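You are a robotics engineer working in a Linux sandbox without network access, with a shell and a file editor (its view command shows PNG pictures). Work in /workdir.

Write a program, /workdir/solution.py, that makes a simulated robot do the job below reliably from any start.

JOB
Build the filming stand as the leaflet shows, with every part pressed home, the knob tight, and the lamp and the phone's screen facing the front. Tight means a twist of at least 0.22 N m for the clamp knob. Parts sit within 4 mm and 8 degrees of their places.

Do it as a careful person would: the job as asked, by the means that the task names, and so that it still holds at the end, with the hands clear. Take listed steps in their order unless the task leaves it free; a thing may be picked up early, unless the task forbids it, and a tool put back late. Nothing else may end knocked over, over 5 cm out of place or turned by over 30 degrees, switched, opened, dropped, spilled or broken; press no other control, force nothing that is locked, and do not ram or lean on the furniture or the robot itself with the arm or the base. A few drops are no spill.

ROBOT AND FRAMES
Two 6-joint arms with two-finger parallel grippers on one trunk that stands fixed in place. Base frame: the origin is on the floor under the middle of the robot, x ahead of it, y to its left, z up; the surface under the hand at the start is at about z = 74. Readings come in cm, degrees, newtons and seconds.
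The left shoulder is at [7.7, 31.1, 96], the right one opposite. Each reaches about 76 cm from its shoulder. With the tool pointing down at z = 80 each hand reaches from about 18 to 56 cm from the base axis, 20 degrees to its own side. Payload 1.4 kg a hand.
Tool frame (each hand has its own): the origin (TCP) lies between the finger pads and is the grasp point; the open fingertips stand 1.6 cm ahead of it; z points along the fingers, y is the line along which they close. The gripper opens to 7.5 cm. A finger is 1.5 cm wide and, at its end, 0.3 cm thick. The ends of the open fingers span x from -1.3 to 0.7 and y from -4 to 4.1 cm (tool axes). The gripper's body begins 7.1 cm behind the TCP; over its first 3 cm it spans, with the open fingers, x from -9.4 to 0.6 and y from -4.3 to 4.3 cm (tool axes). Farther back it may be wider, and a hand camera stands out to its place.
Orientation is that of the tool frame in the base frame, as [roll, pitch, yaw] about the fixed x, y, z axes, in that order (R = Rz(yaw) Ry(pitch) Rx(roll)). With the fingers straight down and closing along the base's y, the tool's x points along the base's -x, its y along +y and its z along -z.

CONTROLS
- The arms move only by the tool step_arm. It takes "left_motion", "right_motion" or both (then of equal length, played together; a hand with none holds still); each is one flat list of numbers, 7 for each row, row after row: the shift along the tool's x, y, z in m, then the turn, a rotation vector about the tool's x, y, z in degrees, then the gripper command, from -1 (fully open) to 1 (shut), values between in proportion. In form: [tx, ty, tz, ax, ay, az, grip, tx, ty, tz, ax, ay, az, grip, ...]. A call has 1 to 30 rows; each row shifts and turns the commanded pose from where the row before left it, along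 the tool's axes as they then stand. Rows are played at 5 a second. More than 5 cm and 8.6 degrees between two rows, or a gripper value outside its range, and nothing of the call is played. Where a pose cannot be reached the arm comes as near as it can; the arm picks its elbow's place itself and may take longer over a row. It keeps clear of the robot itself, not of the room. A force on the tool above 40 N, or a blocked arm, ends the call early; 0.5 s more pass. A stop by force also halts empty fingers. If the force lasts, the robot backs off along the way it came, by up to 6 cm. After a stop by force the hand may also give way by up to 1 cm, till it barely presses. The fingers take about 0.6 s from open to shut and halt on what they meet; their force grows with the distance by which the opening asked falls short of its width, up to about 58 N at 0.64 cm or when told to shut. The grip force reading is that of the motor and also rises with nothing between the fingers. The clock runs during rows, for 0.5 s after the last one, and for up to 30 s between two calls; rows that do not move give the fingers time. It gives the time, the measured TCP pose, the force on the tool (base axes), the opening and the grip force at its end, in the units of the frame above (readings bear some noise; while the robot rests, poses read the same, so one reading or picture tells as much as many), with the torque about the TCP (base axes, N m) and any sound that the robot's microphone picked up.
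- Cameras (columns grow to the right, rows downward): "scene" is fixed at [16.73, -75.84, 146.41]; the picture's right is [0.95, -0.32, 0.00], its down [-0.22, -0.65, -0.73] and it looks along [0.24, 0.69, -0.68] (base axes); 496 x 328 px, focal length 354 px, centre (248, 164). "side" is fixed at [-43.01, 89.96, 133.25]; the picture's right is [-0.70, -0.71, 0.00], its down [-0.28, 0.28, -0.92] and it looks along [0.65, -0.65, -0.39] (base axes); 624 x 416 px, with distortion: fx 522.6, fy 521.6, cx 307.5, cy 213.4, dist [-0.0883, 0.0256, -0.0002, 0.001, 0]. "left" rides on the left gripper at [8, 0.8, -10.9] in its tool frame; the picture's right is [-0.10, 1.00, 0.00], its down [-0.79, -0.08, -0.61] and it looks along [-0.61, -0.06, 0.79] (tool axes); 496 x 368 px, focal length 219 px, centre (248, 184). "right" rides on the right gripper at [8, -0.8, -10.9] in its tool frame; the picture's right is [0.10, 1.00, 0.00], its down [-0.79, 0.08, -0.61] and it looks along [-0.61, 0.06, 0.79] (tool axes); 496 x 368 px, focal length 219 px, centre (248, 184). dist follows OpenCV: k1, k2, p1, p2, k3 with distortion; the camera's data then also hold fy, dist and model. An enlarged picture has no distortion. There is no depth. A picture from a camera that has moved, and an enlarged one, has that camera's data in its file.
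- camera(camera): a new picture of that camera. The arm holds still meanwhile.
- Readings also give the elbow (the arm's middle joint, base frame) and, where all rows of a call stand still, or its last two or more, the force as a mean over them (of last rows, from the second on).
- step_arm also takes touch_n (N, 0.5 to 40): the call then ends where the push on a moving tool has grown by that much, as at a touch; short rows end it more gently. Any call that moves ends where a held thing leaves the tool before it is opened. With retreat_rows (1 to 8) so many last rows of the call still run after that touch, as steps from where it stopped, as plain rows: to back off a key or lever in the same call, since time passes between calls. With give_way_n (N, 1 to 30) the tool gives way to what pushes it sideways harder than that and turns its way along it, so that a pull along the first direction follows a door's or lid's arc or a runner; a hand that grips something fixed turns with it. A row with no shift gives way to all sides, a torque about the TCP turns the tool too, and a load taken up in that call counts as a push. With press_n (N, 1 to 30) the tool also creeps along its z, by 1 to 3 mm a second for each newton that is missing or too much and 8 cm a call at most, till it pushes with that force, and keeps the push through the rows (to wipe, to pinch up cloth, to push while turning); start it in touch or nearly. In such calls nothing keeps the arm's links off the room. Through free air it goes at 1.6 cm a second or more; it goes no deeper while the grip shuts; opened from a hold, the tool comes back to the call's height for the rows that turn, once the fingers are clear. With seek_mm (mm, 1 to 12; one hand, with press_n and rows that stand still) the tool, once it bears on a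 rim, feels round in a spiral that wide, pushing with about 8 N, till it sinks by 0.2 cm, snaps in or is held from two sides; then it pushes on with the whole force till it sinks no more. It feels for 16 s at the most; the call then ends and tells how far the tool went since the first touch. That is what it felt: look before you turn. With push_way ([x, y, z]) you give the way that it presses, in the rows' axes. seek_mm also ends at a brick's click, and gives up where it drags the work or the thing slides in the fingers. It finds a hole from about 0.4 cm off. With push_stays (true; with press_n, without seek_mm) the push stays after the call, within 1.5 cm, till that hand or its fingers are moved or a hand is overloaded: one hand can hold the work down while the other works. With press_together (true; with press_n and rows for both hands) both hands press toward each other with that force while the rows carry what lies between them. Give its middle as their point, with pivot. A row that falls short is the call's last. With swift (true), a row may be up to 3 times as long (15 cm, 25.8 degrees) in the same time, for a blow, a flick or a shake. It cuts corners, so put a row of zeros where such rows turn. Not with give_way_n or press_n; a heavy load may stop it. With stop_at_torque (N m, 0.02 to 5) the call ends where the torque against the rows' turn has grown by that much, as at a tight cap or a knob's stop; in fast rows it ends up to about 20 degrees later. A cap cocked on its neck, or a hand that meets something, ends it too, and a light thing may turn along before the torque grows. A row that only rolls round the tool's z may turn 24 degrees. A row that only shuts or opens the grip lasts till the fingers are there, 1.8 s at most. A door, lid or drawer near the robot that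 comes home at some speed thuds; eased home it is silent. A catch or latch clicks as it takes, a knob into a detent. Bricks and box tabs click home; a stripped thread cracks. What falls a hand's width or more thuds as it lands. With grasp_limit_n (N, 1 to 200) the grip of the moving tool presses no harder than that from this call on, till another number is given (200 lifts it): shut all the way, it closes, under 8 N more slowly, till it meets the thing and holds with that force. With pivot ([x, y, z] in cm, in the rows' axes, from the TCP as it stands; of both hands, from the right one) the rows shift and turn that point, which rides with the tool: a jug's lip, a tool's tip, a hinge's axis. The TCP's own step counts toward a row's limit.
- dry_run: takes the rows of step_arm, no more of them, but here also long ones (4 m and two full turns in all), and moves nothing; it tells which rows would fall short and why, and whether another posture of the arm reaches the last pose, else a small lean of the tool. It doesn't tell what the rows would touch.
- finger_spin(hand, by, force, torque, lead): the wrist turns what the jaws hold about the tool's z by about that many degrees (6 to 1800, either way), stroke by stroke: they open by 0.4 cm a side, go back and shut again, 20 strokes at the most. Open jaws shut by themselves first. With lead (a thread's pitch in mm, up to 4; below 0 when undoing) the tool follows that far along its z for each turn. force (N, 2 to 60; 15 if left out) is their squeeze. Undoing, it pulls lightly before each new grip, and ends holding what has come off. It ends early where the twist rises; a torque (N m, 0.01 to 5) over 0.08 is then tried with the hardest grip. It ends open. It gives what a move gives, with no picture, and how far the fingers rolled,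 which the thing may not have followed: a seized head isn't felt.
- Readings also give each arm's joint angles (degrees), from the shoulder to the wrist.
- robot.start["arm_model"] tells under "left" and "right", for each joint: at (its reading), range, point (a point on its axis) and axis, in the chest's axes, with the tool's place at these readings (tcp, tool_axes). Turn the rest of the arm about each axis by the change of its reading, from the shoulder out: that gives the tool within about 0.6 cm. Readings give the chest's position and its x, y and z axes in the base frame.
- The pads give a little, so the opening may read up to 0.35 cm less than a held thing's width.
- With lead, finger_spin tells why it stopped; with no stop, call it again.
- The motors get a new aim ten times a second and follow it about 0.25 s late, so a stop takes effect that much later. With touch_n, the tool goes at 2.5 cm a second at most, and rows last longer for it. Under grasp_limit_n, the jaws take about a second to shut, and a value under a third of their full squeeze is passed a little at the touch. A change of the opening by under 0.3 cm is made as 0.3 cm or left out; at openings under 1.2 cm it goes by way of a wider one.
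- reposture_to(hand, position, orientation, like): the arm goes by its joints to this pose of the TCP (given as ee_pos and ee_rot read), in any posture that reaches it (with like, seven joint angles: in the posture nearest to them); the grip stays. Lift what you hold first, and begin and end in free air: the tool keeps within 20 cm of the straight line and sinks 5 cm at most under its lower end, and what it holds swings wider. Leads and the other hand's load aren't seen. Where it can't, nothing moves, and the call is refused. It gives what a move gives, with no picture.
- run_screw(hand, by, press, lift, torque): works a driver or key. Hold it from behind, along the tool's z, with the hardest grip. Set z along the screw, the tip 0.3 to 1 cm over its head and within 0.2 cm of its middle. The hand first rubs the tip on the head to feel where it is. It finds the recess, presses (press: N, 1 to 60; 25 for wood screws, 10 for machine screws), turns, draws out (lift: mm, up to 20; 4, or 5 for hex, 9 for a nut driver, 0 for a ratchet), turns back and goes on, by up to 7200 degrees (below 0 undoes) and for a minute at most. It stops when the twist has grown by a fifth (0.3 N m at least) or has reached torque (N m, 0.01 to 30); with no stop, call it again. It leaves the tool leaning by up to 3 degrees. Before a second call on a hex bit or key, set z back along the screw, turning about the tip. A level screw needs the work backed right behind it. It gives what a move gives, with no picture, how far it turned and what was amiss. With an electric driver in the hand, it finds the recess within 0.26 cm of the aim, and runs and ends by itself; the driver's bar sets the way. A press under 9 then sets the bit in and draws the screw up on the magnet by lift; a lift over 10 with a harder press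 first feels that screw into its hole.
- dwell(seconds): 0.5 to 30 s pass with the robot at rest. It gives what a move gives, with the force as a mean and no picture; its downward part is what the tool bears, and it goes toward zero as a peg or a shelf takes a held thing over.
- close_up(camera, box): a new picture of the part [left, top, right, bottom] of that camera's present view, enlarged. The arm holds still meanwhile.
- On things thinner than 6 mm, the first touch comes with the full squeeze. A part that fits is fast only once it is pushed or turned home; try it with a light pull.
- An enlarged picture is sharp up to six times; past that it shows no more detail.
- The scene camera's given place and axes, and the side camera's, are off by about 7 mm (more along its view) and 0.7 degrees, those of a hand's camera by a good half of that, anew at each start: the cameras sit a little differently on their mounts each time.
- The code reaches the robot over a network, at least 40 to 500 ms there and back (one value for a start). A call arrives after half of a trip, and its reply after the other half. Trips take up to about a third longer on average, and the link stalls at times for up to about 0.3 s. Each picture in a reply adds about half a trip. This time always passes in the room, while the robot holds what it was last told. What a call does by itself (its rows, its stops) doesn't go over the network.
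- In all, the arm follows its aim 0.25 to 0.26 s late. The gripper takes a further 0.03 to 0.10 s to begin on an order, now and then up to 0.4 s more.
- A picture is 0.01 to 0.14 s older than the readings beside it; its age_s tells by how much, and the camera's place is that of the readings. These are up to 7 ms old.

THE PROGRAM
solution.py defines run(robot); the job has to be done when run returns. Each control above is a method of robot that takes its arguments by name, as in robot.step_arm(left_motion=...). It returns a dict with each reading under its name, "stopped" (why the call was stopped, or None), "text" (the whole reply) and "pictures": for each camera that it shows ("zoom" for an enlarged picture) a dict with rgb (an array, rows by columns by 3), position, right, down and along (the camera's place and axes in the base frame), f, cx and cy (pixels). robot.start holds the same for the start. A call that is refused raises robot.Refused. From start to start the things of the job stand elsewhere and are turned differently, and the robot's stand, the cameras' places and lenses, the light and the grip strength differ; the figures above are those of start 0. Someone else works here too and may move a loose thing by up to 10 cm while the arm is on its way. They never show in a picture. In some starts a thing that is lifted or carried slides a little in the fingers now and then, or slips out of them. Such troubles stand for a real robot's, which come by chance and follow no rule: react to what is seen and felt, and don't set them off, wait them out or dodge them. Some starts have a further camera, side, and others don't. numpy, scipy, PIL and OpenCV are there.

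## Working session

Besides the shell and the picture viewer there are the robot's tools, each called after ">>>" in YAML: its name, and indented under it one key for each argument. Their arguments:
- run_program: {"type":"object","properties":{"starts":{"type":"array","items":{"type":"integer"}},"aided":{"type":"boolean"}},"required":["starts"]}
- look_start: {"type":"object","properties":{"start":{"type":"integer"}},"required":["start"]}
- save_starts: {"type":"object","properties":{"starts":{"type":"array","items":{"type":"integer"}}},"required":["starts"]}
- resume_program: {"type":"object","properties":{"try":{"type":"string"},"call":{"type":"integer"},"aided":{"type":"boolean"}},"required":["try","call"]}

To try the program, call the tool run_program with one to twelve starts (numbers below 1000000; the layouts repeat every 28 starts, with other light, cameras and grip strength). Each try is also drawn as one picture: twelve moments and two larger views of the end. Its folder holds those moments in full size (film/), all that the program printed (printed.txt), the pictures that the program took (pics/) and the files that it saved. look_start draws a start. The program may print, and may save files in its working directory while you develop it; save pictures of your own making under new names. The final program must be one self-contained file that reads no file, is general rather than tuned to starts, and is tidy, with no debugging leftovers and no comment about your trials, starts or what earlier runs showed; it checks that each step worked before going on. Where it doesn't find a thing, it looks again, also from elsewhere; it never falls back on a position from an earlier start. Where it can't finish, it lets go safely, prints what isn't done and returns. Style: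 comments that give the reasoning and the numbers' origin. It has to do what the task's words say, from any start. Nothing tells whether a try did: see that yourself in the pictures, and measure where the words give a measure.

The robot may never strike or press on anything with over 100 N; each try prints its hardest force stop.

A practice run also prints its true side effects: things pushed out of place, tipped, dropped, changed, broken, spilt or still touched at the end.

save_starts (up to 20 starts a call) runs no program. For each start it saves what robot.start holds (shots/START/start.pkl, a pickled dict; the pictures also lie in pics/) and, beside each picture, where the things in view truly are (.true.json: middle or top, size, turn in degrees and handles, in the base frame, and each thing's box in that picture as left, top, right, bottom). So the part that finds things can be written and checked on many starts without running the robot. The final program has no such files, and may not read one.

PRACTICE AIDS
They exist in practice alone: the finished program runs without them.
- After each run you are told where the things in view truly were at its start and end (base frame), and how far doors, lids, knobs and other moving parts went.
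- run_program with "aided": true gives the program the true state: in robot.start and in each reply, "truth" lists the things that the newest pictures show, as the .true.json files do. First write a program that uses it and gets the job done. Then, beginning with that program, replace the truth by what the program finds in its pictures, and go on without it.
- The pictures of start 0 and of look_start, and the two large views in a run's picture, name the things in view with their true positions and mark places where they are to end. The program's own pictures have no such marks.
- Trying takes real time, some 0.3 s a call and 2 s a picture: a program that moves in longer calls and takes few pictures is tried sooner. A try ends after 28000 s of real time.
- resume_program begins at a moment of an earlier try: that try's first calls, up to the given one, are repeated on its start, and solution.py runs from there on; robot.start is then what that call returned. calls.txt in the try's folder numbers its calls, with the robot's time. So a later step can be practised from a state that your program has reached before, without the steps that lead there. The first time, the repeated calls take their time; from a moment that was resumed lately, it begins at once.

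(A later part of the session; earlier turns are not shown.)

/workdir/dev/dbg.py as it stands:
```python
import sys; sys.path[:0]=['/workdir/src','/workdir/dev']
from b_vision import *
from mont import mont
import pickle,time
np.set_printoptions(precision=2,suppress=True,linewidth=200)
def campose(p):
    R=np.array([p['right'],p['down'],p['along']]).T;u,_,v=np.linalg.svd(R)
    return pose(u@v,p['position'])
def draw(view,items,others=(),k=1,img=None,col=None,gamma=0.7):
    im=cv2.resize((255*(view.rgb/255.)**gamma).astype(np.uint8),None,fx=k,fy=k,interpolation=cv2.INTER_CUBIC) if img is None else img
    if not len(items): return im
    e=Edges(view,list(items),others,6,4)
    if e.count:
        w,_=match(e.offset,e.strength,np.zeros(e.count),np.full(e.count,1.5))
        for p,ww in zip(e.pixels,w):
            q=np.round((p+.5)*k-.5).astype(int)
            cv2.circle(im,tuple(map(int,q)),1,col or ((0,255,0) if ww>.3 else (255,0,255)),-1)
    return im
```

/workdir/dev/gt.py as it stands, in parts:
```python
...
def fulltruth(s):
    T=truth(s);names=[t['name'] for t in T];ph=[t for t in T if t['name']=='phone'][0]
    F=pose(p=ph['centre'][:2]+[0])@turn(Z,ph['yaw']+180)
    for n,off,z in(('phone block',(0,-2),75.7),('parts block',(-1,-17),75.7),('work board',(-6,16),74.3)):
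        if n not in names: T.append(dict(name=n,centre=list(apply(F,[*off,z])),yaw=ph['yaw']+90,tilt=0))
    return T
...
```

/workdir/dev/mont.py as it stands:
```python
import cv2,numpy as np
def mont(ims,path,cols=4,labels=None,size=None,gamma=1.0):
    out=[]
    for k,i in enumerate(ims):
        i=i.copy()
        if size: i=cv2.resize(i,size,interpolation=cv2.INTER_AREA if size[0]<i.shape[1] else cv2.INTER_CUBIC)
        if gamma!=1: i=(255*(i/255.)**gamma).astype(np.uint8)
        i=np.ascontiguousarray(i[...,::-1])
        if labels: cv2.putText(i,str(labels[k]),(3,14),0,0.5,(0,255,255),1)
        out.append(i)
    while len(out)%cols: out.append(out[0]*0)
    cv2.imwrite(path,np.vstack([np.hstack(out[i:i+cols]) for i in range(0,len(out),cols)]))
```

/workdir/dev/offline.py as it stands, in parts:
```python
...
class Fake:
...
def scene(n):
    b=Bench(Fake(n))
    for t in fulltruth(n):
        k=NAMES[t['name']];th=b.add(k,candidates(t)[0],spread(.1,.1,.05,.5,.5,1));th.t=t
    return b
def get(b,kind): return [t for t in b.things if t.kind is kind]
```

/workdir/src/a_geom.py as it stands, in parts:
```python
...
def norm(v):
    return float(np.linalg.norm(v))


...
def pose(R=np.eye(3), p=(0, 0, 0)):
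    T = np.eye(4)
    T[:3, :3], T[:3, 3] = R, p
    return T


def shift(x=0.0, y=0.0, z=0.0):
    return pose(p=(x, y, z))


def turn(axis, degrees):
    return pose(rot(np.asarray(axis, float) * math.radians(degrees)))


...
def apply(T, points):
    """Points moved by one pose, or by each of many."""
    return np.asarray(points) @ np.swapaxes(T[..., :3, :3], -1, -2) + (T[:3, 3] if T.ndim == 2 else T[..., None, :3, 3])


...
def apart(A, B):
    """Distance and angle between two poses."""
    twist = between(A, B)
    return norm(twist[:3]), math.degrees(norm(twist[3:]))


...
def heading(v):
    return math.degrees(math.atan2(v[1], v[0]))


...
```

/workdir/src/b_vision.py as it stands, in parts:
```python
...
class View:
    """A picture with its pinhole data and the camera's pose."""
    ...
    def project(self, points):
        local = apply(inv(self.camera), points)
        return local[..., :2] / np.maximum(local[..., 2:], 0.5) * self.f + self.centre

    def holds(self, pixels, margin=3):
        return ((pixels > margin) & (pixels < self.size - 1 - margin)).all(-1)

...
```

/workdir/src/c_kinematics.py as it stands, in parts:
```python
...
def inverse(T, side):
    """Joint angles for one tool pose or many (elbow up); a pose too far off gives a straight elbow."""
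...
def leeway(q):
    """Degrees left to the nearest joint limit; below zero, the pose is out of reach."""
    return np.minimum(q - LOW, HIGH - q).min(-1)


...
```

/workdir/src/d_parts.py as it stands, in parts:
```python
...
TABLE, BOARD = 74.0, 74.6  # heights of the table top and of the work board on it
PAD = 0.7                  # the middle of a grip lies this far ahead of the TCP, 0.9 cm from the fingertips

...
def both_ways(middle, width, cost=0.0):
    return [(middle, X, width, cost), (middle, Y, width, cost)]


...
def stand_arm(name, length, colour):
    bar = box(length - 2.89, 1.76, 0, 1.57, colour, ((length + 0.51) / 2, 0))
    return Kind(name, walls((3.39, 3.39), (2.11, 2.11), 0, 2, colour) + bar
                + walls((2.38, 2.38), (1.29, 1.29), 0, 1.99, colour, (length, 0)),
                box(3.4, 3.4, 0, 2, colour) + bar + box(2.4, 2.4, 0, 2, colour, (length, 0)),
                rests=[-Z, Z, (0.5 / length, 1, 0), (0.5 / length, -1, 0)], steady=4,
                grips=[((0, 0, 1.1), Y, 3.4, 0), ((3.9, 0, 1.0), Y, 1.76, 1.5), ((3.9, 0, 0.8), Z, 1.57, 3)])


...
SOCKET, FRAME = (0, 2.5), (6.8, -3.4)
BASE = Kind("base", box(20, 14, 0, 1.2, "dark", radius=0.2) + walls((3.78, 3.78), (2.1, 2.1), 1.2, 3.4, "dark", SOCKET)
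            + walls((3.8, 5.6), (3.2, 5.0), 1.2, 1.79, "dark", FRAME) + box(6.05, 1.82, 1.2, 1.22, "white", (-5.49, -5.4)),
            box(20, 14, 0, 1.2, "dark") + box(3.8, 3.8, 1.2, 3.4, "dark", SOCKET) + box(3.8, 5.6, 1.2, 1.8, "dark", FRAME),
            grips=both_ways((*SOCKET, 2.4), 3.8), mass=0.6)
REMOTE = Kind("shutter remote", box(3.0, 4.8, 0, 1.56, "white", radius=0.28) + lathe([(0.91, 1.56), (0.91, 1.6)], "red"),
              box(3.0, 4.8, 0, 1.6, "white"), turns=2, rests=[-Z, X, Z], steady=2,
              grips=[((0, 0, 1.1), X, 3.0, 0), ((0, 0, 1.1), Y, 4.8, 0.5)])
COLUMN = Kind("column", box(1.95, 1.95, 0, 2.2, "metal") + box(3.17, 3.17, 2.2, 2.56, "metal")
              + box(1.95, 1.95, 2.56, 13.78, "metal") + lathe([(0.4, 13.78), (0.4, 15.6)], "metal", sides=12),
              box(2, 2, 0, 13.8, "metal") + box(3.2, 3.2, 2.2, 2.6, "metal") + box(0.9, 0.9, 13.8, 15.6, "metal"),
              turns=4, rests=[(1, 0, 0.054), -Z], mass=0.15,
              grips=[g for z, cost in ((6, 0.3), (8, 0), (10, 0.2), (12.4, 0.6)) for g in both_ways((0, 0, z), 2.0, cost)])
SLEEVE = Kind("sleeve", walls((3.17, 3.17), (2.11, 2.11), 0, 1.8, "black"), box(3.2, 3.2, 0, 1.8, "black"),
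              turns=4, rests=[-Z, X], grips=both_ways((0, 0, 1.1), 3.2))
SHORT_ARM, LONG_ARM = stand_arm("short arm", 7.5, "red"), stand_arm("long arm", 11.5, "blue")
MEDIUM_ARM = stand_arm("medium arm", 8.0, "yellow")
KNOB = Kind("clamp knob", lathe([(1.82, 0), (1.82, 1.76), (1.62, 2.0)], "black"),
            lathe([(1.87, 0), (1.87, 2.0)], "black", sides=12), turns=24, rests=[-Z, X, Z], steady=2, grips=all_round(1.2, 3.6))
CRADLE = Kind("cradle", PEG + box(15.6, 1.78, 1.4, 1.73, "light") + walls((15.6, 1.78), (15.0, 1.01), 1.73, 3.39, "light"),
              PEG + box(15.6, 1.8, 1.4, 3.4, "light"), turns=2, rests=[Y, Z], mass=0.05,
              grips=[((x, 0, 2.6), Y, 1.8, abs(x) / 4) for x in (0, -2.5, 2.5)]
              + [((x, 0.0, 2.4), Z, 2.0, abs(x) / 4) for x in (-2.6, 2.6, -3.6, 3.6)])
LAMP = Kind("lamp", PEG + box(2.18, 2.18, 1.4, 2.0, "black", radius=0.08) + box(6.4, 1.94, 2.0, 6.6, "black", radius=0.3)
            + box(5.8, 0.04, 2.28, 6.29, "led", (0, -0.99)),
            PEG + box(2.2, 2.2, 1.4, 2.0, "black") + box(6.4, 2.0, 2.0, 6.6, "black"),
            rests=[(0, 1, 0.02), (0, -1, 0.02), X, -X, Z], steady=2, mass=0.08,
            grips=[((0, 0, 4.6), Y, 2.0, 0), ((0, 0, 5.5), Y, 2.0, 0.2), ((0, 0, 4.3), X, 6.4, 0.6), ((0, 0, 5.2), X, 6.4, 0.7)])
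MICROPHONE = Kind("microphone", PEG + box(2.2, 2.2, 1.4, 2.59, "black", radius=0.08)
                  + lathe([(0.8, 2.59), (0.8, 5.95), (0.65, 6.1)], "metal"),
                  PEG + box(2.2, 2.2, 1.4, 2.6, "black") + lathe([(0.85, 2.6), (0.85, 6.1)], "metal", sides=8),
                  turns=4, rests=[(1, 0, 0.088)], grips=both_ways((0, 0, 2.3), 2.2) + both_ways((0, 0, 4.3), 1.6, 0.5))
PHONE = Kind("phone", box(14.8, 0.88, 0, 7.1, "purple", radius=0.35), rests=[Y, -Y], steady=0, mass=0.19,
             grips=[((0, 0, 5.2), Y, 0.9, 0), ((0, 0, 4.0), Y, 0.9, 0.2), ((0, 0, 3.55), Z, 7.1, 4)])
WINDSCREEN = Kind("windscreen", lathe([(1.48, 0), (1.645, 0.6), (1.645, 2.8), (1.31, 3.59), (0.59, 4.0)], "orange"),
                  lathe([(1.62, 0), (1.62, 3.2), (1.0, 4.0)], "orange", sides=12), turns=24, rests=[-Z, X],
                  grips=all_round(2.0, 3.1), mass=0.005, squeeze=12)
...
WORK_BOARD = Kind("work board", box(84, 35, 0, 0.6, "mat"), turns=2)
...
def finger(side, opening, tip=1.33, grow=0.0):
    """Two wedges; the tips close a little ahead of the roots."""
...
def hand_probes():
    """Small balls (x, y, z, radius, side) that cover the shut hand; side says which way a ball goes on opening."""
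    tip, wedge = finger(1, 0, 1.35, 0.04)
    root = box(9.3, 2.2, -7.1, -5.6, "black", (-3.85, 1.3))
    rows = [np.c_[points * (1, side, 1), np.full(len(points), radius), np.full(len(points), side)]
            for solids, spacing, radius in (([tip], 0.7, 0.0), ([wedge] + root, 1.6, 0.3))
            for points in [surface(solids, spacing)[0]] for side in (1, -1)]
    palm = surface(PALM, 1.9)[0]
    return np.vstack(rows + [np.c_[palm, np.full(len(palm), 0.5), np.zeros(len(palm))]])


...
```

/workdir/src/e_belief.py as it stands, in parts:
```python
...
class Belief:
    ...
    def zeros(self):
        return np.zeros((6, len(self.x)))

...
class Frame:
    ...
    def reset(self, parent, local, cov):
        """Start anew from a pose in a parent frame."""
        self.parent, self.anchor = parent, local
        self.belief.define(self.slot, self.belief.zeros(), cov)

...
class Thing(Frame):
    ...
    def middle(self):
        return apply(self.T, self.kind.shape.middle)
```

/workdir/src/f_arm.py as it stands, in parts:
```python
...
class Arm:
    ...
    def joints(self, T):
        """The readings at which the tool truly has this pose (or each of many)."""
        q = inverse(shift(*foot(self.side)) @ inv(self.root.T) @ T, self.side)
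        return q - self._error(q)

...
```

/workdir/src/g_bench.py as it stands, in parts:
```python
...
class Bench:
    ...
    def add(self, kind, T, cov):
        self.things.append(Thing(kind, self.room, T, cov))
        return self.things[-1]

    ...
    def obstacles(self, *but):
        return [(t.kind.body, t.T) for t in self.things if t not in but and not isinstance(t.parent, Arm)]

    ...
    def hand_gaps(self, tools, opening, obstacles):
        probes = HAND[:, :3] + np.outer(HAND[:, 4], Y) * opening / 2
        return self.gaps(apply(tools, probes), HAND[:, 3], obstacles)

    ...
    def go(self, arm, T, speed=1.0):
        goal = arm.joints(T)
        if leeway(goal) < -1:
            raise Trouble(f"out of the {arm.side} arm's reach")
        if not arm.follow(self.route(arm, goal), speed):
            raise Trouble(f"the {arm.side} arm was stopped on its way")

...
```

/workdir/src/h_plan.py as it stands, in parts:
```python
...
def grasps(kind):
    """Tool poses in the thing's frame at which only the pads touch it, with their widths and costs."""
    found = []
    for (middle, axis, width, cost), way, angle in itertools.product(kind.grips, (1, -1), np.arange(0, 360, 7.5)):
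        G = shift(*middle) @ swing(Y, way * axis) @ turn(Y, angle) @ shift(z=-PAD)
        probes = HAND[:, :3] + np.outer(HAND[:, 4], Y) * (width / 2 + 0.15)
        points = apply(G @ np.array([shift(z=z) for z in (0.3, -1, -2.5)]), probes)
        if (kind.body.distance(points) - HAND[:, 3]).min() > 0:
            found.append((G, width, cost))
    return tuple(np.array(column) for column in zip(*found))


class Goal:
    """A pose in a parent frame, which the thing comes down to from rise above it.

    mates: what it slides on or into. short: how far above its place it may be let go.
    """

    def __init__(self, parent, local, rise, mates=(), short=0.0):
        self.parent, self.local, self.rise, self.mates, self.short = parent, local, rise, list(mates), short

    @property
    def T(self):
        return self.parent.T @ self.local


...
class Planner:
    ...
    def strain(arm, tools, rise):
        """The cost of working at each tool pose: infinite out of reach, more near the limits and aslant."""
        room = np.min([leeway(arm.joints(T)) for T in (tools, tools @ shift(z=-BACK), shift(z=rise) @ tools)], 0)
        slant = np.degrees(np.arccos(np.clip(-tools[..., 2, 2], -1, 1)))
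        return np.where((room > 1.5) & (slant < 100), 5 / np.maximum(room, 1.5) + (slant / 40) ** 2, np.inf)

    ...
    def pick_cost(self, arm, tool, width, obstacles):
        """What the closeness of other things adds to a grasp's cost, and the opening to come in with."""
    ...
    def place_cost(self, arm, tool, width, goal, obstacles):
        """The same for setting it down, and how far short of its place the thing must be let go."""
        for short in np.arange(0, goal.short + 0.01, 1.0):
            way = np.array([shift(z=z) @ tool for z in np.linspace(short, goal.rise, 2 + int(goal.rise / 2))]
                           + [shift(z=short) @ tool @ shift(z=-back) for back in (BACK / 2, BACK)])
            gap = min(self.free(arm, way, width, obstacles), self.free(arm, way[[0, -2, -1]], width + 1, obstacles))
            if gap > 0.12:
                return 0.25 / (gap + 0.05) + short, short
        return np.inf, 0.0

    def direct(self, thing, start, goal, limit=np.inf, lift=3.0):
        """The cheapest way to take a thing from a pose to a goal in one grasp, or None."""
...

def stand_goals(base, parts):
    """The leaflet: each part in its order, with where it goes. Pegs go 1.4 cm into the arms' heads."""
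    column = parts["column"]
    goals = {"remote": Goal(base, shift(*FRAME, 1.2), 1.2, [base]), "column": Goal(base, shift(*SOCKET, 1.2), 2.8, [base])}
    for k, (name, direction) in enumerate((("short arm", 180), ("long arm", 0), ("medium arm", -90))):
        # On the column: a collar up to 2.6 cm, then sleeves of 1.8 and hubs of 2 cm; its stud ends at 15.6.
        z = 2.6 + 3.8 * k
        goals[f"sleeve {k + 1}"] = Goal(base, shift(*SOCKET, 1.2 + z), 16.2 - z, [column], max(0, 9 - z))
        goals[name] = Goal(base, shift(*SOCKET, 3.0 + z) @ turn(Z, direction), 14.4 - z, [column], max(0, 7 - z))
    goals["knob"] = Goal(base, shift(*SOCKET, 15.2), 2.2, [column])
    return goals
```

```bash
cd /workdir; python3 - <<'E'
s=open('src/d_parts.py').read()
s=s.replace('finger(1, 0, 1.35, 0.04)','finger(1, 0, 1.5, 0.04)')
s=s.replace('PAD = 0.7                  # the middle of a grip lies this far ahead of the TCP, 0.9 cm from the fingertips','PAD = 0.7                  # the middle of a grip lies this far ahead of the TCP, 0.8 cm from the fingertips')
s=s.replace('grips=[((0, 0, 1.1), X, 3.0, 0), ((0, 0, 1.1), Y, 4.8, 0.5)])','grips=[((0, 0, 1.55), X, 3.0, 0), ((0, 0, 1.55), Y, 4.8, 0.5), ((0, 0, 1.1), X, 3.0, 0.5)])')
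s=s.replace('grips=both_ways((0, 0, 1.1), 3.2))','grips=both_ways((0, 0, 1.2), 3.2))')
s=s.replace('grips=[((0, 0, 1.1), Y, 3.4, 0), ((3.9, 0, 1.0), Y, 1.76, 1.5),','grips=[((0, 0, 1.25), Y, 3.4, 0), ((3.9, 0, 1.15), Y, 1.76, 1.5),')
open('src/d_parts.py','w').write(s)
s=open('src/h_plan.py').read()
a=s.index('def stand_goals')
s=s[:a]+'''def leaflet(base, placed):
    """The leaflet's steps in their order: each part's kind and its goal. placed: the parts already on."""
    yield REMOTE, Goal(base, shift(*FRAME, 1.2), 0.6, 0.5)
    yield COLUMN, Goal(base, shift(*SOCKET, 1.2), 2.2)
    column = placed[COLUMN]
    for k, (kind, direction) in enumerate(((SHORT_ARM, 180), (LONG_ARM, 0), (MEDIUM_ARM, -90))):
        # The column has a collar up to 2.6 cm and a stud up to 15.6; sleeves are 1.8 cm high, hubs 2.
        z, squared = 2.6 + 3.8 * k, nearest(column, base.T)
        yield SLEEVE, Goal(column, squared @ shift(z=z), 15.6 - z, max(0, 9 - z))
        yield kind, Goal(column, squared @ shift(z=z + 1.8) @ turn(Z, direction), 13.8 - z, max(0, 7 - z))
    yield KNOB, Goal(column, shift(z=14.0), 1.6)
    for kind, arm, length in ((CRADLE, MEDIUM_ARM, 8.0), (LAMP, LONG_ARM, 11.5), (MICROPHONE, SHORT_ARM, 7.5)):
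        facing = 90 * round(heading((inv(placed[arm].T) @ base.T)[:, 0]) / 90)
        yield kind, Goal(placed[arm], shift(length, 0, 0.6) @ turn(Z, facing), 1.4)
    yield PHONE, Goal(placed[CRADLE], nearest(placed[CRADLE], base.T) @ shift(z=1.75), 1.65)
    yield WINDSCREEN, Goal(placed[MICROPHONE], shift(z=2.8), 3.3)


def nearest(thing, T):
    """The symmetry of a thing that turns it most like a pose."""
    return min(thing.kind.symmetries, key=lambda S: apart(thing.T @ S, T)[1])
'''
s=s.replace('''    """A pose in a parent frame, which the thing comes down to from rise above it.

    mates: what it slides on or into. short: how far above its place it may be let go.
    """

    def __init__(self, parent, local, rise, mates=(), short=0.0):
        self.parent, self.local, self.rise, self.mates, self.short = parent, local, rise, list(mates), short
''','''    """A pose in a parent frame. The thing meets its parent depth above it, and may be let go short above it."""

    def __init__(self, parent, local, depth=0.0, short=0.0):
        self.parent, self.local, self.depth, self.short, self.rise = parent, local, depth, short, depth + 1.2
''')
s=s.replace("for short in np.arange(0, goal.short + 0.01, 1.0):","for short in np.linspace(0, goal.short, 1 + math.ceil(goal.short)):")
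open('src/h_plan.py','w').write(s)
E
cat > dev/simjob.py <<'E'
from offline import *
def run(n,site=None,verbose=True):
    b=scene(n);pl=Planner(b);base=get(b,BASE)[0];board=get(b,WORK_BOARD)[0];placed={};out=[]
    if site is not None: base.reset(b.room,site(board),np.eye(6))
    done=[]
    for kind,goal in leaflet(base,placed):
        c=[t for t in get(b,kind) if t not in done];t0=time.time()
        th=c[0];p=pl.direct(th,th.T,goal)
        out.append((kind.name,p))
        if verbose:
            if p:
                sl=lambda T:round(math.degrees(math.acos(-T[2,2])))
                print(f'  {kind.name:15} {p.arm.side:5} cost {p.cost:.1f} slant {sl(th.T@p.grasp)} {sl(goal.T@p.symmetry@p.grasp)} short {p.short} at {th.middle[:2]} q {p.arm.joints(goal.T@p.symmetry@p.grasp).round()} {time.time()-t0:.1f}s')
            else: print(f'  {kind.name:15} NONE at {th.middle[:2]} up {th.T[:3,2]} {time.time()-t0:.1f}s')
        th.reset(goal.parent,goal.local,np.eye(6));placed[kind]=th;done.append(th)
    return out
if __name__=='__main__':
    for n in sys.argv[1:]: print(n);run(int(n))
E
./py dev/simjob.py 7 13 0
```

```text
7
  shutter remote  right cost 3.1 slant 22 22 short 0.5 at [ 20.1 -30.5] q [ 36.  60.  67.  72. -12.  32.] 0.2s
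  column          NONE at [50.2 -3.6] up [ 0.29 -0.95 -0.05] 0.3s
  sleeve          left  cost 5.8 slant 23 23 short 2.742857142857143 at [31.8 41.6] q [-42.  33. 103.  27. -15. -42.] 0.8s
  short arm       NONE at [54.9 30.7] up [0.   0.07 1.  ] 0.1s
  sleeve          right cost 3.0 slant 23 23 short 0.0 at [22.4  3. ] q [49. 38. 84. 41. 16. 44.] 0.3s
  long arm        left  cost 3.6 slant 0 0 short 0.0 at [42.9 26. ] q [-44.  43.  73.  64.  -0.  44.] 0.1s
  sleeve          left  cost 2.4 slant 8 8 short 0.0 at [20.2 40.6] q [-38.  36.  78.  59.  -5. -40.] 0.1s
  medium arm      right cost 2.2 slant 15 15 short 0.0 at [23.7 12.1] q [46. 41. 66. 62. 10. 43.] 0.1s
  clamp knob      left  cost 2.3 slant 0 0 short 0.0 at [ 28.9 -13.2] q [-46.  30.  80.  69.  -0. 102.] 2.2s
  cradle          NONE at [19.7 -8.8] up [0.19 0.98 0.  ] 0.1s
  lamp            NONE at [ 43.9 -40.4] up [-0.99  0.02  0.14] 0.1s
  microphone      NONE at [ 50.1 -36.4] up [-0.99  0.09 -0.09] 0.1s
  phone           NONE at [ 42.  -12.5] up [0. 0. 1.] 0.1s
  windscreen      NONE at [ 32.8 -47.6] up [-0.1   0.99  0.02] 1.1s
13
  shutter remote  right cost 1.9 slant 8 8 short 0.5 at [ 26.7 -35.5] q [ 32.  38. 100.  35.   4.  31.] 0.2s
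  column          NONE at [53.8 -8.4] up [ 0.61  0.79 -0.05] 0.1s
  sleeve          left  cost 5.3 slant 40 53 short 0.9142857142857144 at [59.4 16.9] q [-51.  38. 109.  -7. -39. -38.] 0.1s
  short arm       left  cost 3.9 slant 23 23 short 0.8800000000000001 at [52.7 10.9] q [-38.  47.  74.  44.  17.  49.] 0.1s
  sleeve          NONE at [58.9 11.5] up [ 0.08 -0.21  0.97] 0.2s
  long arm        left  cost 3.7 slant 15 15 short 0.0 at [36.8 39. ] q [-40.  50.  58.  61.  11.  48.] 0.0s
  sleeve          left  cost 3.2 slant 23 23 short 0.0 at [28.9 36.6] q [-42.  42.  68.  52. -15. -41.] 0.1s
  medium arm      left  cost 2.5 slant 23 23 short 0.0 at [47.9 28.6] q [-42.  42.  65.  56. -15. -41.] 0.0s
  clamp knob      right cost 2.4 slant 15 15 short 0.0 at [ 33.6 -18.4] q [37. 42. 60. 65.  9. 35.] 1.8s
  cradle          NONE at [27.8 -5.6] up [ 0.52 -0.86  0.  ] 0.1s
  lamp            NONE at [ 51. -44.] up [ 0.07 -1.   -0.03] 0.0s
  microphone      NONE at [52.3 -2.5] up [-0.99 -0.07 -0.09] 0.2s
  phone           NONE at [ 46.9 -17.7] up [0. 0. 1.] 0.1s
  windscreen      NONE at [ 35.8 -45.4] up [-0.64 -0.73 -0.24] 0.9s
0
  shutter remote  right cost 1.8 slant 8 8 short 0.5 at [30.1 -5.9] q [39. 45. 87. 41.  4. 36.] 0.3s
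  column          NONE at [58.4 -4.4] up [-0.09 -0.99 -0.05] 0.2s
  sleeve          left  cost 4.8 slant 30 30 short 0.0 at [30.7 17.4] q [ -20.   40.  105.   23.   28. -115.] 0.9s
  short arm       left  cost 3.7 slant 23 23 short 0.8800000000000001 at [42.8 33.6] q [-32.  40.  85.  41.  19.  54.] 0.2s
  sleeve          left  cost 3.1 slant 23 23 short 0.0 at [57.9 17.8] q [-37.  36.  88.  37. -14. -36.] 0.1s
  long arm        NONE at [45.7 17.7] up [0. 0. 1.] 0.0s
  sleeve          left  cost 2.6 slant 15 15 short 0.0 at [31.3 44.3] q [-35.  40.  72.  55.  -9. -36.] 0.1s
  medium arm      left  cost 3.8 slant 15 15 short 0.0 at [55.6 11.2] q [-38.  32.  81.  55. -10. -39.] 0.1s
  clamp knob      left  cost 2.3 slant 15 15 short 0.0 at [ 30.8 -14.8] q [-35.  39.  65.  63.  -9. -36.] 1.7s
  cradle          NONE at [ 48.1 -15.5] up [0. 0. 1.] 0.2s
  lamp            NONE at [ 49.8 -44.1] up [ 0.82 -0.57 -0.02] 0.0s
  microphone      NONE at [52.9  4.8] up [-0.59 -0.81 -0.09] 0.0s
  phone           NONE at [ 47.9 -11.8] up [0. 0. 1.] 0.1s
  windscreen      NONE at [ 35.  -34.1] up [ 1.   -0.02  0.02] 0.5s
```

```bash
cd /workdir; cat >> dev/simjob.py <<'E'
def why(b,pl,th,goal):
    G,W,C=grasps(th.kind);obs=b.obstacles(th)
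    for arm in b.arms.values():
        f=pl.strain(arm,th.T@G,3);ok=np.flatnonzero(np.isfinite(f))
        pk=[i for i in ok if np.isfinite(pl.pick_cost(arm,th.T@G[i],W[i],obs)[0])]
        r=pl.strain(arm,(goal.T@th.kind.symmetries)[:,None]@G,goal.rise)
        rr=np.flatnonzero(np.isfinite(r).any(0))
        both=[(s,i) for i in pk for s in range(len(r)) if np.isfinite(r[s,i])]
        pc=[(s,i) for s,i in both[:200] if np.isfinite(pl.place_cost(arm,goal.T@th.kind.symmetries[s]@G[i],W[i],goal,obs)[0])]
        print('     ',arm.side,'grasps',len(G),'pick reach',len(ok),'pick free',len(pk),'place reach',len(rr),'both',len(both),'place free',len(pc))
E
python3 - <<'E'
s=open('/workdir/dev/simjob.py').read()
s=s.replace("{time.time()-t0:.1f}s')\n        th.reset","{time.time()-t0:.1f}s');why(b,pl,th,goal)\n        th.reset")
a=s.index("if __name__");b=s.index("def why")
s=s[:a]+s[b:]+s[a:b]
open('/workdir/dev/simjob.py','w').write(s)
E
./py dev/simjob.py 7 0 | grep -A2 NONE
```

```text
  column          NONE at [50.2 -3.6] up [ 0.29 -0.95 -0.05] 0.3s
      left grasps 416 pick reach 46 pick free 11 place reach 84 both 0 place free 0
      right grasps 416 pick reach 66 pick free 23 place reach 84 both 0 place free 0
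--
  short arm       NONE at [54.9 30.7] up [0.   0.07 1.  ] 0.1s
      left grasps 139 pick reach 20 pick free 6 place reach 20 both 0 place free 0
      right grasps 139 pick reach 0 pick free 0 place reach 18 both 0 place free 0
--
  cradle          NONE at [19.7 -8.8] up [0.19 0.98 0.  ] 0.2s
      left grasps 300 pick reach 51 pick free 0 place reach 58 both 0 place free 0
      right grasps 300 pick reach 63 pick free 0 place reach 60 both 0 place free 0
  lamp            NONE at [ 43.9 -40.4] up [-0.99  0.02  0.14] 0.1s
      left grasps 232 pick reach 0 pick free 0 place reach 31 both 0 place free 0
      right grasps 232 pick reach 27 pick free 6 place reach 54 both 0 place free 0
  microphone      NONE at [ 50.1 -36.4] up [-0.99  0.09 -0.09] 0.1s
      left grasps 308 pick reach 0 pick free 0 place reach 176 both 0 place free 0
      right grasps 308 pick reach 18 pick free 0 place reach 88 both 0 place free 0
  phone           NONE at [ 42.  -12.5] up [0. 0. 1.] 0.1s
      left grasps 86 pick reach 14 pick free 0 place reach 13 both 0 place free 0
      right grasps 86 pick reach 15 pick free 2 place reach 15 both 0 place free 0
  windscreen      NONE at [ 32.8 -47.6] up [-0.1   0.99  0.02] 1.1s
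      left grasps 1152 pick reach 0 pick free 0 place reach 552 both 0 place free 0
      right grasps 1152 pick reach 179 pick free 14 place reach 480 both 38 place free 0
--
  column          NONE at [58.4 -4.4] up [-0.09 -0.99 -0.05] 0.2s
      left grasps 416 pick reach 49 pick free 0 place reach 156 both 0 place free 0
      right grasps 416 pick reach 55 pick free 0 place reach 88 both 0 place free 0
--
  long arm        NONE at [45.7 17.7] up [0. 0. 1.] 0.0s
      left grasps 141 pick reach 17 pick free 9 place reach 25 both 0 place free 0
      right grasps 141 pick reach 12 pick free 0 place reach 13 both 0 place free 0
--
  cradle          NONE at [ 48.1 -15.5] up [0. 0. 1.] 0.2s
      left grasps 300 pick reach 41 pick free 0 place reach 60 both 0 place free 0
      right grasps 300 pick reach 32 pick free 0 place reach 64 both 0 place free 0
  lamp            NONE at [ 49.8 -44.1] up [ 0.82 -0.57 -0.02] 0.0s
      left grasps 232 pick reach 0 pick free 0 place reach 25 both 0 place free 0
      right grasps 232 pick reach 18 pick free 5 place reach 50 both 0 place free 0
  microphone      NONE at [52.9  4.8] up [-0.59 -0.81 -0.09] 0.0s
      left grasps 308 pick reach 5 pick free 0 place reach 184 both 0 place free 0
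      right grasps 308 pick reach 29 pick free 0 place reach 72 both 0 place free 0
  phone           NONE at [ 47.9 -11.8] up [0. 0. 1.] 0.1s
      left grasps 86 pick reach 15 pick free 0 place reach 15 both 0 place free 0
      right grasps 86 pick reach 14 pick free 1 place reach 17 both 0 place free 0
  windscreen      NONE at [ 35.  -34.1] up [ 1.   -0.02  0.02] 0.5s
      left grasps 1152 pick reach 71 pick free 0 place reach 552 both 0 place free 0
      right grasps 1152 pick reach 106 pick free 8 place reach 360 both 24 place free 0
```

```bash
cd /workdir; cat > /tmp/a.py <<'E'
from offline import *
for s in range(28):
    T=fulltruth(s);o=[]
    for n in ('square column','video lamp','phone cradle','microphone','foam windscreen','phone','clamp knob','shutter remote'):
        t=[t for t in T if t['name']==n][0];o.append(f"{n.split()[-1][:4]}:{t['tilt']:3.0f}")
    print(s,*o,[(t['name'][:6],t['tilt']) for t in T if ('arm' in t['name'] or 'sleeve' in t['name'] or 'base' in t['name']) and t['tilt']>1])
E
./py /tmp/a.py
cat > /tmp/b.py <<'E'
from offline import *
ims=[]
for s in range(28):
    t=[t for t in fulltruth(s) if t['name']=='video lamp'][0]
    st=Fake(s).start;best=None
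    for c,p in st['pictures'].items():
        v=View(p,campose(p));u=v.project(np.array(t['centre']));d=norm(np.array(t['centre'])-p['position'])
        if v.holds(u,5) and c in('scene','right'):
            h=6*v.f/d
            if best is None or h>best[0]: best=h,cv2.resize(cv2.getRectSubPix(p['rgb'],(int(2*h),int(2*h)),tuple(map(float,u))),(140,140),interpolation=cv2.INTER_CUBIC)
    ims.append(best[1] if best else np.zeros((140,140,3),np.uint8))
mont(ims,'v/a.png',7,range(28))
E
./py /tmp/b.py
```

```text
0 colu: 93 lamp: 91 crad:  0 micr: 95 wind: 89 phon:  0 knob:  0 remo:  0 []
1 colu: 93 lamp: 98 crad: 90 micr: 95 wind: 74 phon:  0 knob:  0 remo:  0 []
2 colu: 93 lamp: 99 crad:  0 micr: 95 wind: 91 phon:  0 knob:  0 remo:  0 []
3 colu: 93 lamp: 99 crad: 90 micr: 95 wind: 89 phon:  0 knob:  0 remo:  0 []
4 colu:  0 lamp: 91 crad:  0 micr: 95 wind: 90 phon:  0 knob:  0 remo:  0 []
5 colu: 90 lamp:  0 crad: 73 micr: 95 wind: 89 phon:  0 knob:  0 remo:  0 []
6 colu: 93 lamp: 97 crad:  0 micr: 95 wind: 89 phon:  0 knob:  0 remo:  0 []
7 colu: 93 lamp: 82 crad: 90 micr: 95 wind: 89 phon:  0 knob:  0 remo:  0 [('short ', 4)]
8 colu: 93 lamp:  0 crad:  0 micr: 85 wind: 89 phon:  0 knob:  0 remo:  0 []
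9 colu: 96 lamp:  0 crad:103 micr: 95 wind: 89 phon:  0 knob:  0 remo:  0 []
10 colu: 90 lamp:  0 crad: 97 micr: 90 wind: 89 phon:  0 knob:  0 remo:  0 []
11 colu: 90 lamp: 98 crad: 72 micr: 95 wind: 89 phon:  0 knob:  0 remo:  0 []
12 colu: 93 lamp:  0 crad:  0 micr: 95 wind: 89 phon:  0 knob:  0 remo:  0 []
13 colu: 93 lamp: 92 crad: 90 micr: 95 wind:104 phon:  0 knob:  0 remo:  0 [('spacer', 13), ('spacer', 13)]
14 colu: 91 lamp: 88 crad:  0 micr: 95 wind: 89 phon:  0 knob:  0 remo:  0 []
15 colu: 94 lamp:  0 crad: 90 micr: 95 wind: 88 phon:  0 knob:  0 remo:  0 [('medium', 13)]
16 colu: 94 lamp:  0 crad:  0 micr: 95 wind: 89 phon:  0 knob:  0 remo:  0 []
17 colu: 93 lamp: 85 crad:  0 micr: 91 wind: 89 phon:  0 knob:  0 remo:  0 []
18 colu:  0 lamp: 95 crad: 90 micr:102 wind: 89 phon:  0 knob:  0 remo:  0 []
19 colu: 93 lamp: 91 crad: 90 micr: 95 wind: 89 phon:  0 knob:  0 remo:  0 []
20 colu: 93 lamp: 91 crad: 90 micr: 95 wind: 88 phon:  0 knob:  0 remo:  0 []
21 colu: 97 lamp: 88 crad: 90 micr: 97 wind: 89 phon:  0 knob:  0 remo:  0 []
22 colu: 90 lamp: 91 crad:  0 micr: 95 wind: 90 phon:  0 knob:  0 remo: 18 []
23 colu: 96 lamp:  0 crad:  0 micr: 95 wind: 89 phon:  0 knob:  0 remo:  0 []
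24 colu: 94 lamp: 88 crad: 90 micr: 95 wind: 89 phon:  0 knob:  0 remo:  0 []
25 colu: 86 lamp:  0 crad: 90 micr: 95 wind: 89 phon:  0 knob:  0 remo:  0 []
26 colu: 93 lamp: 64 crad:  0 micr: 95 wind: 87 phon:  0 knob:  0 remo:  0 []
27 colu: 91 lamp: 91 crad:  0 micr: 96 wind: 89 phon:  0 knob:  0 remo:  0 [('spacer', 10)]
```

View /workdir/v/a.png

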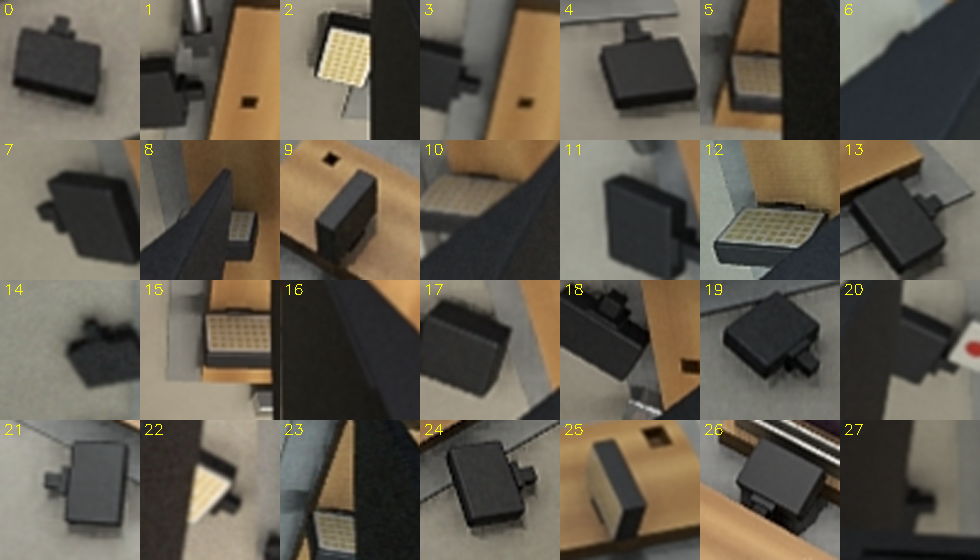

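```bash
cd /workdir; sed -i 's/np.arange(0, 360, 7.5)):/np.arange(0, 360, 5)):/' src/h_plan.py; cat > dev/sites.py <<'E'
from offline import *
b=scene(0);pl=Planner(b);base=get(b,BASE)[0];board=get(b,WORK_BOARD)[0]
pool=list(b.things);b.things=[base,board];base.reset(b.room,shift(45,0,BOARD),np.eye(6));board.reset(b.room,shift(45,0,74)@turn(Z,90),np.eye(6))
placed={};sets=[];done=[]
class A: pass
for kind,goal in leaflet(base,placed):
    th=[t for t in pool if t.kind is kind and t not in done][0];G,W,C=grasps(kind);obs=b.obstacles(th)
    cases={COLUMN:[('lying',COLUMN.rests[0])],LAMP:[('ledup',LAMP.rests[0]),('leddown',LAMP.rests[1]),('up',shift(z=1))],CRADLE:[('lying',CRADLE.rests[0]),('up',shift(z=1))],MICROPHONE:[('lying',MICROPHONE.rests[0])],WINDSCREEN:[('lying',WINDSCREEN.rests[1]),('up',np.eye(4))],PHONE:[('up',np.eye(4))]}.get(kind,[('up',np.eye(4))])
    for tag,R in cases:
        ok=np.zeros(len(G),bool)
        for w in set(W): ok[W==w]=b.hand_gaps(shift(z=TABLE)@R@G[W==w],min(7.5,w+1.2),[])>.08
        if kind is KNOB: ok&=G[:,2,2]<-.999
        tools=[];cs=[]
        for i in np.flatnonzero(ok):
            for S in kind.symmetries[:1 if kind.turns>4 and tag=='up' else None]:
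                T=goal.T@S@G[i]
                for short in np.linspace(0,goal.short,1+math.ceil(goal.short)):
                    way=np.array([shift(z=z)@T for z in np.linspace(short,goal.rise,2+int(goal.rise/2))]+[shift(z=short)@T@shift(z=-4)])
                    if b.hand_gaps(way,W[i]+.6,obs).min()>.1: tools.append(inv(base.T)@T);cs.append(C[i]+short*.5);break
        print(kind.name,tag,ok.sum(),len(tools),sorted(set(np.degrees(np.arccos(-np.array(tools)[:,2,2])).round().tolist())) if tools else '')
        if tools: sets.append((kind.name[:6]+' '+tag,np.array(tools),np.array(cs),goal.rise))
    th.reset(goal.parent,goal.local,np.eye(6));placed[kind]=th;done.append(th);b.things.append(th)
pickle.dump(sets,open('dev/sets.pkl','wb'))
E
./py dev/sites.py
```

```text
shutter remote up 100 196 [0.0, 5.0, 10.0, 15.0, 20.0, 25.0, 30.0, 35.0, 40.0, 45.0]
column lying 101 153 [50.0, 55.0, 60.0, 65.0, 70.0, 75.0, 80.0, 85.0, 90.0, 95.0, 100.0]
sleeve up 72 288 [0.0, 5.0, 10.0, 15.0, 20.0, 25.0, 30.0, 35.0, 40.0, 45.0]
short arm up 56 49 [0.0, 5.0, 10.0, 15.0, 20.0, 25.0, 30.0, 35.0, 40.0, 45.0]
sleeve up 72 288 [0.0, 5.0, 10.0, 15.0, 20.0, 25.0, 30.0, 35.0, 40.0, 45.0]
long arm up 60 53 [0.0, 5.0, 10.0, 15.0, 20.0, 25.0, 30.0, 35.0, 40.0, 45.0]
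sleeve up 72 288 [0.0, 5.0, 10.0, 15.0, 20.0, 25.0, 30.0, 35.0, 40.0, 45.0]
medium arm up 58 58 [0.0, 5.0, 10.0, 15.0, 20.0, 25.0, 30.0, 35.0, 40.0, 45.0]
clamp knob up 24 24 [0.0]
cradle lying 6 5 [90.0]
cradle up 102 204 [0.0, 5.0, 10.0, 15.0, 20.0, 25.0, 30.0, 35.0, 40.0, 45.0, 50.0, 55.0]
lamp ledup 35 0 
lamp leddown 39 28 [55.0, 60.0, 65.0, 70.0, 75.0, 80.0, 85.0, 90.0, 95.0, 100.0, 105.0]
lamp up 184 151 [0.0, 5.0, 10.0, 15.0, 20.0, 25.0, 30.0, 35.0, 40.0, 45.0, 50.0, 55.0, 60.0, 65.0]
microphone lying 39 19 [50.0, 55.0, 60.0, 65.0, 70.0, 75.0]
phone up 44 44 [0.0, 5.0, 10.0, 15.0, 20.0, 25.0, 30.0, 35.0, 40.0, 45.0, 50.0, 55.0, 60.0]
windscreen lying 68 393 [45.0, 50.0, 55.0, 60.0, 65.0, 70.0, 75.0, 80.0, 85.0, 90.0, 95.0]
windscreen up 480 219 [0.0, 5.0, 10.0, 15.0, 20.0, 25.0, 30.0, 35.0, 40.0, 45.0, 50.0]
```

```bash
cd /workdir; python3 - <<'E'
s=open('src/h_plan.py').read()
s=s.replace("((CRADLE, MEDIUM_ARM, 8.0), (LAMP, LONG_ARM, 11.5), (MICROPHONE, SHORT_ARM, 7.5))","((MICROPHONE, SHORT_ARM, 7.5), (LAMP, LONG_ARM, 11.5), (CRADLE, MEDIUM_ARM, 8.0))")
a="    yield PHONE, Goal(placed[CRADLE], nearest(placed[CRADLE], base.T) @ shift(z=1.75), 1.65)\n";b="    yield WINDSCREEN, Goal(placed[MICROPHONE], shift(z=2.8), 3.3)\n"
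s=s.replace(a+b,b+a).replace("np.arange(0, 360, 5)):","np.arange(0, 360, 3.75)):")
open('src/h_plan.py','w').write(s)
E
./py dev/sites.py | cut -c1-60; cat > dev/sites2.py <<'E'
from offline import *
sets=pickle.load(open('dev/sets.pkl','rb'))
sets=[s for i,s in enumerate(sets) if i not in(0,4)]
def strain(side,tools,rise):
    room=np.min([leeway(inverse(T,side)) for T in (tools,tools@shift(z=-3),shift(z=rise)@tools)],0)
    slant=np.degrees(np.arccos(np.clip(-tools[...,2,2],-1,1)))
    return np.where(room>2,5/np.maximum(room,1.5)+(slant/40)**2,99)
print([s[0] for s in sets])
for edge in (17.5,23.5,28.5,33.5):
    R=[]
    for yaw in range(0,360,15):
        Rz=turn(Z,yaw);ext=apply(Rz,BASE.body.corners)[:,0].min()
        for dx in (-1.5,2,6,10,14):
            for y in (-18,-12,-6,0,6,12,18):
                T=shift(edge+dx-ext,y,BOARD)@Rz
                if T[0,3]>48: continue
                c=np.array([[(cs+strain(side,T@tools,rise)).min() for side in SIDES] for _,tools,cs,rise in sets])
                R.append((np.minimum(c.min(1),20).sum()+.1*np.minimum(c.max(1),10).sum(),T[0,3],y,yaw,c))
    R.sort(key=lambda r:r[0]);print('edge',edge)
    seen=set()
    for r in R:
        if r[3] in seen: continue
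        seen.add(r[3])
        if len(seen)<=7 or r[3]==270: print(f'{r[0]:.0f} x{r[1]:.0f} y{r[2]} yaw{r[3]}',' '.join('/'.join('-' if v>50 else f'{v:.0f}' for v in p) for p in r[4]))
E
time ./py dev/sites2.py
```

```text
shutter remote up 132 258 [0.0, 4.0, 7.0, 8.0, 11.0, 15.0, 1
column lying 135 211 [49.0, 52.0, 56.0, 60.0, 64.0, 68.0, 71
sleeve up 92 368 [0.0, 4.0, 7.0, 8.0, 11.0, 15.0, 19.0, 22.0
short arm up 75 66 [0.0, 4.0, 7.0, 8.0, 11.0, 15.0, 19.0, 22
sleeve up 92 368 [0.0, 4.0, 7.0, 8.0, 11.0, 15.0, 19.0, 22.0
long arm up 79 70 [0.0, 4.0, 7.0, 8.0, 11.0, 15.0, 19.0, 22.
sleeve up 92 368 [0.0, 4.0, 7.0, 8.0, 11.0, 15.0, 19.0, 22.0
medium arm up 77 77 [0.0, 4.0, 7.0, 8.0, 11.0, 15.0, 19.0, 2
clamp knob up 24 24 [0.0]
microphone lying 50 37 [49.0, 52.0, 56.0, 60.0, 64.0, 68.0, 
lamp ledup 48 33 [52.0, 64.0, 68.0, 71.0, 75.0, 79.0, 82.0, 
lamp leddown 53 40 [52.0, 56.0, 60.0, 64.0, 68.0, 71.0, 75.0
lamp up 244 223 [0.0, 4.0, 7.0, 8.0, 11.0, 15.0, 19.0, 22.0,
cradle lying 6 4 [90.0]
cradle up 132 264 [0.0, 4.0, 7.0, 8.0, 11.0, 15.0, 19.0, 22.
windscreen lying 94 548 [41.0, 45.0, 49.0, 52.0, 56.0, 60.0,
windscreen up 624 369 [0.0, 4.0, 7.0, 8.0, 11.0, 15.0, 19.0,
phone up 58 58 [0.0, 4.0, 7.0, 8.0, 11.0, 15.0, 19.0, 23.0, 
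['column lying', 'sleeve up', 'short  up', 'long a up', 'sleeve up', 'medium up', 'clamp  up', 'microp lying', 'lamp ledup', 'lamp leddown', 'lamp up', 'cradle lying', 'cradle up', 'windsc lying', 'windsc up', 'phone up']
edge 17.5
24 x27 y6 yaw15 2/3 1/2 1/1 0/0 0/0 0/0 0/1 2/2 -/2 2/- 0/1 -/7 0/0 1/1 0/0 0/0
25 x34 y12 yaw0 2/2 1/1 1/1 0/1 0/1 0/1 0/- 2/2 -/2 2/- 0/2 -/6 0/0 1/1 0/0 0/1
26 x38 y-12 yaw180 3/2 2/1 1/1 1/0 1/0 1/0 -/0 2/2 2/- -/3 1/0 6/- 1/0 -/1 1/0 1/0
26 x27 y-6 yaw165 3/2 2/1 1/1 0/0 0/0 0/0 1/0 2/2 2/- -/3 0/0 7/- 0/0 -/1 0/0 0/0
26 x27 y-18 yaw345 3/2 2/1 1/1 1/0 1/0 1/0 -/0 2/2 -/2 3/- 2/0 -/7 2/0 1/1 0/0 2/0
27 x43 y-6 yaw195 2/2 1/1 1/1 1/0 1/0 1/0 -/1 2/2 2/- -/3 1/0 6/- 1/0 -/1 1/0 1/1
27 x28 y-18 yaw330 2/2 1/0 1/0 1/0 1/0 1/0 -/0 2/2 -/2 5/- 2/0 -/7 1/0 1/1 0/0 2/0
44 x38 y-12 yaw270 3/2 2/1 1/1 1/0 1/0 1/0 -/0 2/2 4/3 -/- -/0 7/- 1/0 1/1 0/0 1/0
edge 23.5
25 x36 y12 yaw0 2/3 1/2 1/1 0/1 0/1 0/1 0/- 2/2 -/3 2/- 0/2 -/6 0/1 1/1 0/0 0/1
26 x36 y-12 yaw180 3/2 2/1 1/1 1/0 1/0 1/0 -/0 2/2 2/- -/3 0/0 6/- 1/0 -/1 1/0 1/0
27 x41 y-6 yaw195 2/2 1/0 1/1 1/0 1/0 1/0 -/0 2/2 2/- -/3 1/0 7/- 1/0 -/1 1/0 1/1
27 x33 y-18 yaw165 3/2 2/1 2/1 2/0 1/0 1/0 -/0 2/2 2/- -/3 1/0 6/- 1/0 -/1 -/0 1/0
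28 x33 y18 yaw15 2/3 1/2 1/2 0/2 0/1 0/1 0/- 2/2 -/4 2/- 0/- -/6 0/1 1/1 0/1 0/1
31 x41 y-6 yaw345 2/3 1/2 1/1 0/0 0/0 1/0 -/1 2/2 -/2 5/- 1/1 -/8 1/0 1/1 0/0 1/0
36 x46 y18 yaw210 3/3 2/2 1/2 0/2 0/2 0/- 1/- 2/- 2/- -/3 0/0 7/- 0/2 -/4 0/- 0/2
43 x36 y12 yaw270 2/3 1/2 1/1 0/1 0/1 0/1 0/- 2/2 2/2 -/- 0/0 -/7 0/0 1/- 0/2 0/1
edge 28.5
25 x37 y12 yaw0 2/3 1/2 1/1 0/1 0/1 0/1 0/- 2/2 -/3 3/- 0/3 -/6 0/1 1/1 0/0 0/1
26 x37 y-12 yaw180 3/2 2/1 1/1 1/0 1/0 1/0 -/0 2/2 2/- -/3 0/0 6/- 1/0 -/1 1/0 1/0
27 x42 y-6 yaw195 2/2 1/0 1/1 1/0 1/0 1/0 -/0 2/2 2/- -/3 1/0 7/- 1/0 -/1 1/0 1/1
28 x38 y-18 yaw165 3/2 4/1 3/1 3/0 3/0 3/0 -/0 3/2 2/- -/3 1/0 6/- 1/0 -/1 -/0 1/0
31 x38 y18 yaw15 2/3 1/4 1/3 0/3 0/3 0/3 0/- 2/2 -/6 2/- 0/- -/6 0/1 1/1 0/1 0/1
31 x42 y-6 yaw345 2/3 1/2 1/1 1/0 1/0 1/0 -/1 2/2 -/2 6/- 2/1 -/7 1/0 1/1 0/0 1/0
36 x47 y18 yaw210 3/3 2/3 1/2 0/2 0/2 0/- 1/- 2/- 2/- -/3 0/1 7/- 0/2 -/4 0/- 0/2
43 x38 y12 yaw270 2/3 1/2 1/1 0/1 0/1 0/1 0/- 2/2 2/2 -/- 0/0 -/7 0/1 1/- 0/2 0/1
edge 33.5
27 x42 y-12 yaw180 3/2 2/0 2/1 2/0 1/0 1/0 -/0 2/2 2/- -/2 1/0 6/- 1/0 -/1 -/0 1/0
27 x42 y12 yaw0 2/3 0/2 1/2 0/2 0/1 0/1 0/- 2/2 -/4 3/- 0/4 -/6 0/1 1/1 0/1 0/1
27 x43 y-6 yaw195 2/2 1/1 1/1 1/0 1/0 1/0 -/1 2/2 2/- -/3 1/0 6/- 1/0 -/1 1/0 1/1
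31 x43 y-12 yaw165 3/2 2/2 1/1 1/0 1/0 3/0 -/0 4/2 2/- -/3 0/0 7/- 1/0 -/1 -/0 1/1
33 x43 y-6 yaw345 2/3 1/2 1/1 1/0 1/0 1/0 -/1 2/2 -/2 7/- 2/1 -/7 1/0 1/1 0/0 1/0
37 x48 y18 yaw210 3/3 2/3 1/2 0/2 0/2 0/- 1/- 2/- 2/- -/3 0/1 7/- 0/2 -/5 0/- 0/3
43 x44 y0 yaw150 2/2 2/1 1/1 0/0 0/0 2/0 -/1 -/2 3/- -/2 0/0 -/- 0/- 4/1 1/0 1/-
44 x39 y-12 yaw270 3/2 2/1 1/1 1/0 1/0 1/0 -/0 2/2 4/3 -/- -/0 7/- 1/0 1/1 0/0 1/0
real	0m21.024s
user	0m20.976s
sys	0m0.044s
```

```bash
cd /workdir; ls -la v | head -40; ls pics | head; python3 -c "
import json;d=json.load(open('shots/2/pics/000_scene.true.json'));print(d.keys());print([ (k,v) for k,v in d.items() if k!='things'])"
```

```text
total 29772
drwxr-xr-x 2 agent agent    4096 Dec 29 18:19 .
drwxr-xr-x 9 agent agent    4096 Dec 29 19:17 ..
-rw-r--r-- 1 agent agent  647353 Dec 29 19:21 a.png
-rw-r--r-- 1 agent agent 3128133 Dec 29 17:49 all0.png
-rw-r--r-- 1 agent agent 3164035 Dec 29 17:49 all12.png
-rw-r--r-- 1 agent agent 1064581 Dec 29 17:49 all24.png
-rw-r--r-- 1 agent agent 1611318 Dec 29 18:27 b.png
-rw-r--r-- 1 agent agent 3962650 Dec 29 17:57 c.png
-rw-r--r-- 1 agent agent 1380715 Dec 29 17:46 s0_left.png
-rw-r--r-- 1 agent agent 1768485 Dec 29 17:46 s0_right.png
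-rw-r--r-- 1 agent agent 1652126 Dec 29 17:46 s0_scene.png
-rw-r--r-- 1 agent agent 2851035 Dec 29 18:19 z12a.png
-rw-r--r-- 1 agent agent 2816108 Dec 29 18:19 z12b.png
-rw-r--r-- 1 agent agent 3210569 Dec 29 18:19 z19a.png
-rw-r--r-- 1 agent agent 3190939 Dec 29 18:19 z19b.png
dict_keys(['time_s', 'things'])
[('time_s', 0.0)]
```

```bash
cd /workdir; ls runs/003_start0/pics runs/004_start0/pics | head -70 | tr '\n' ' '; ./py - <<'E'
import cv2,glob
from mont import mont
fs=sorted(glob.glob('runs/003_start0/pics/*zoom*.png'))[:12]
mont([cv2.imread(f)[...,::-1] for f in fs],'v/a.png',4,[f.split('/')[-1] for f in fs],size=(372,276))
E
```

```text
runs/003_start0/pics: 000_left.json 000_left.png 000_right.json 000_right.png 000_scene.json 000_scene.png 000_side.json 000_side.png 001_zoom.json 001_zoom.png 002_zoom.json 002_zoom.png 003_zoom.json 003_zoom.png 004_zoom.json 004_zoom.png  runs/004_start0/pics: 000_left.json 000_left.png 000_right.json 000_right.png 000_scene.json 000_scene.png 000_side.json 000_side.png 009_right.json 009_right.png 010_zoom.json 010_zoom.png 011_zoom.json 011_zoom.png 
```

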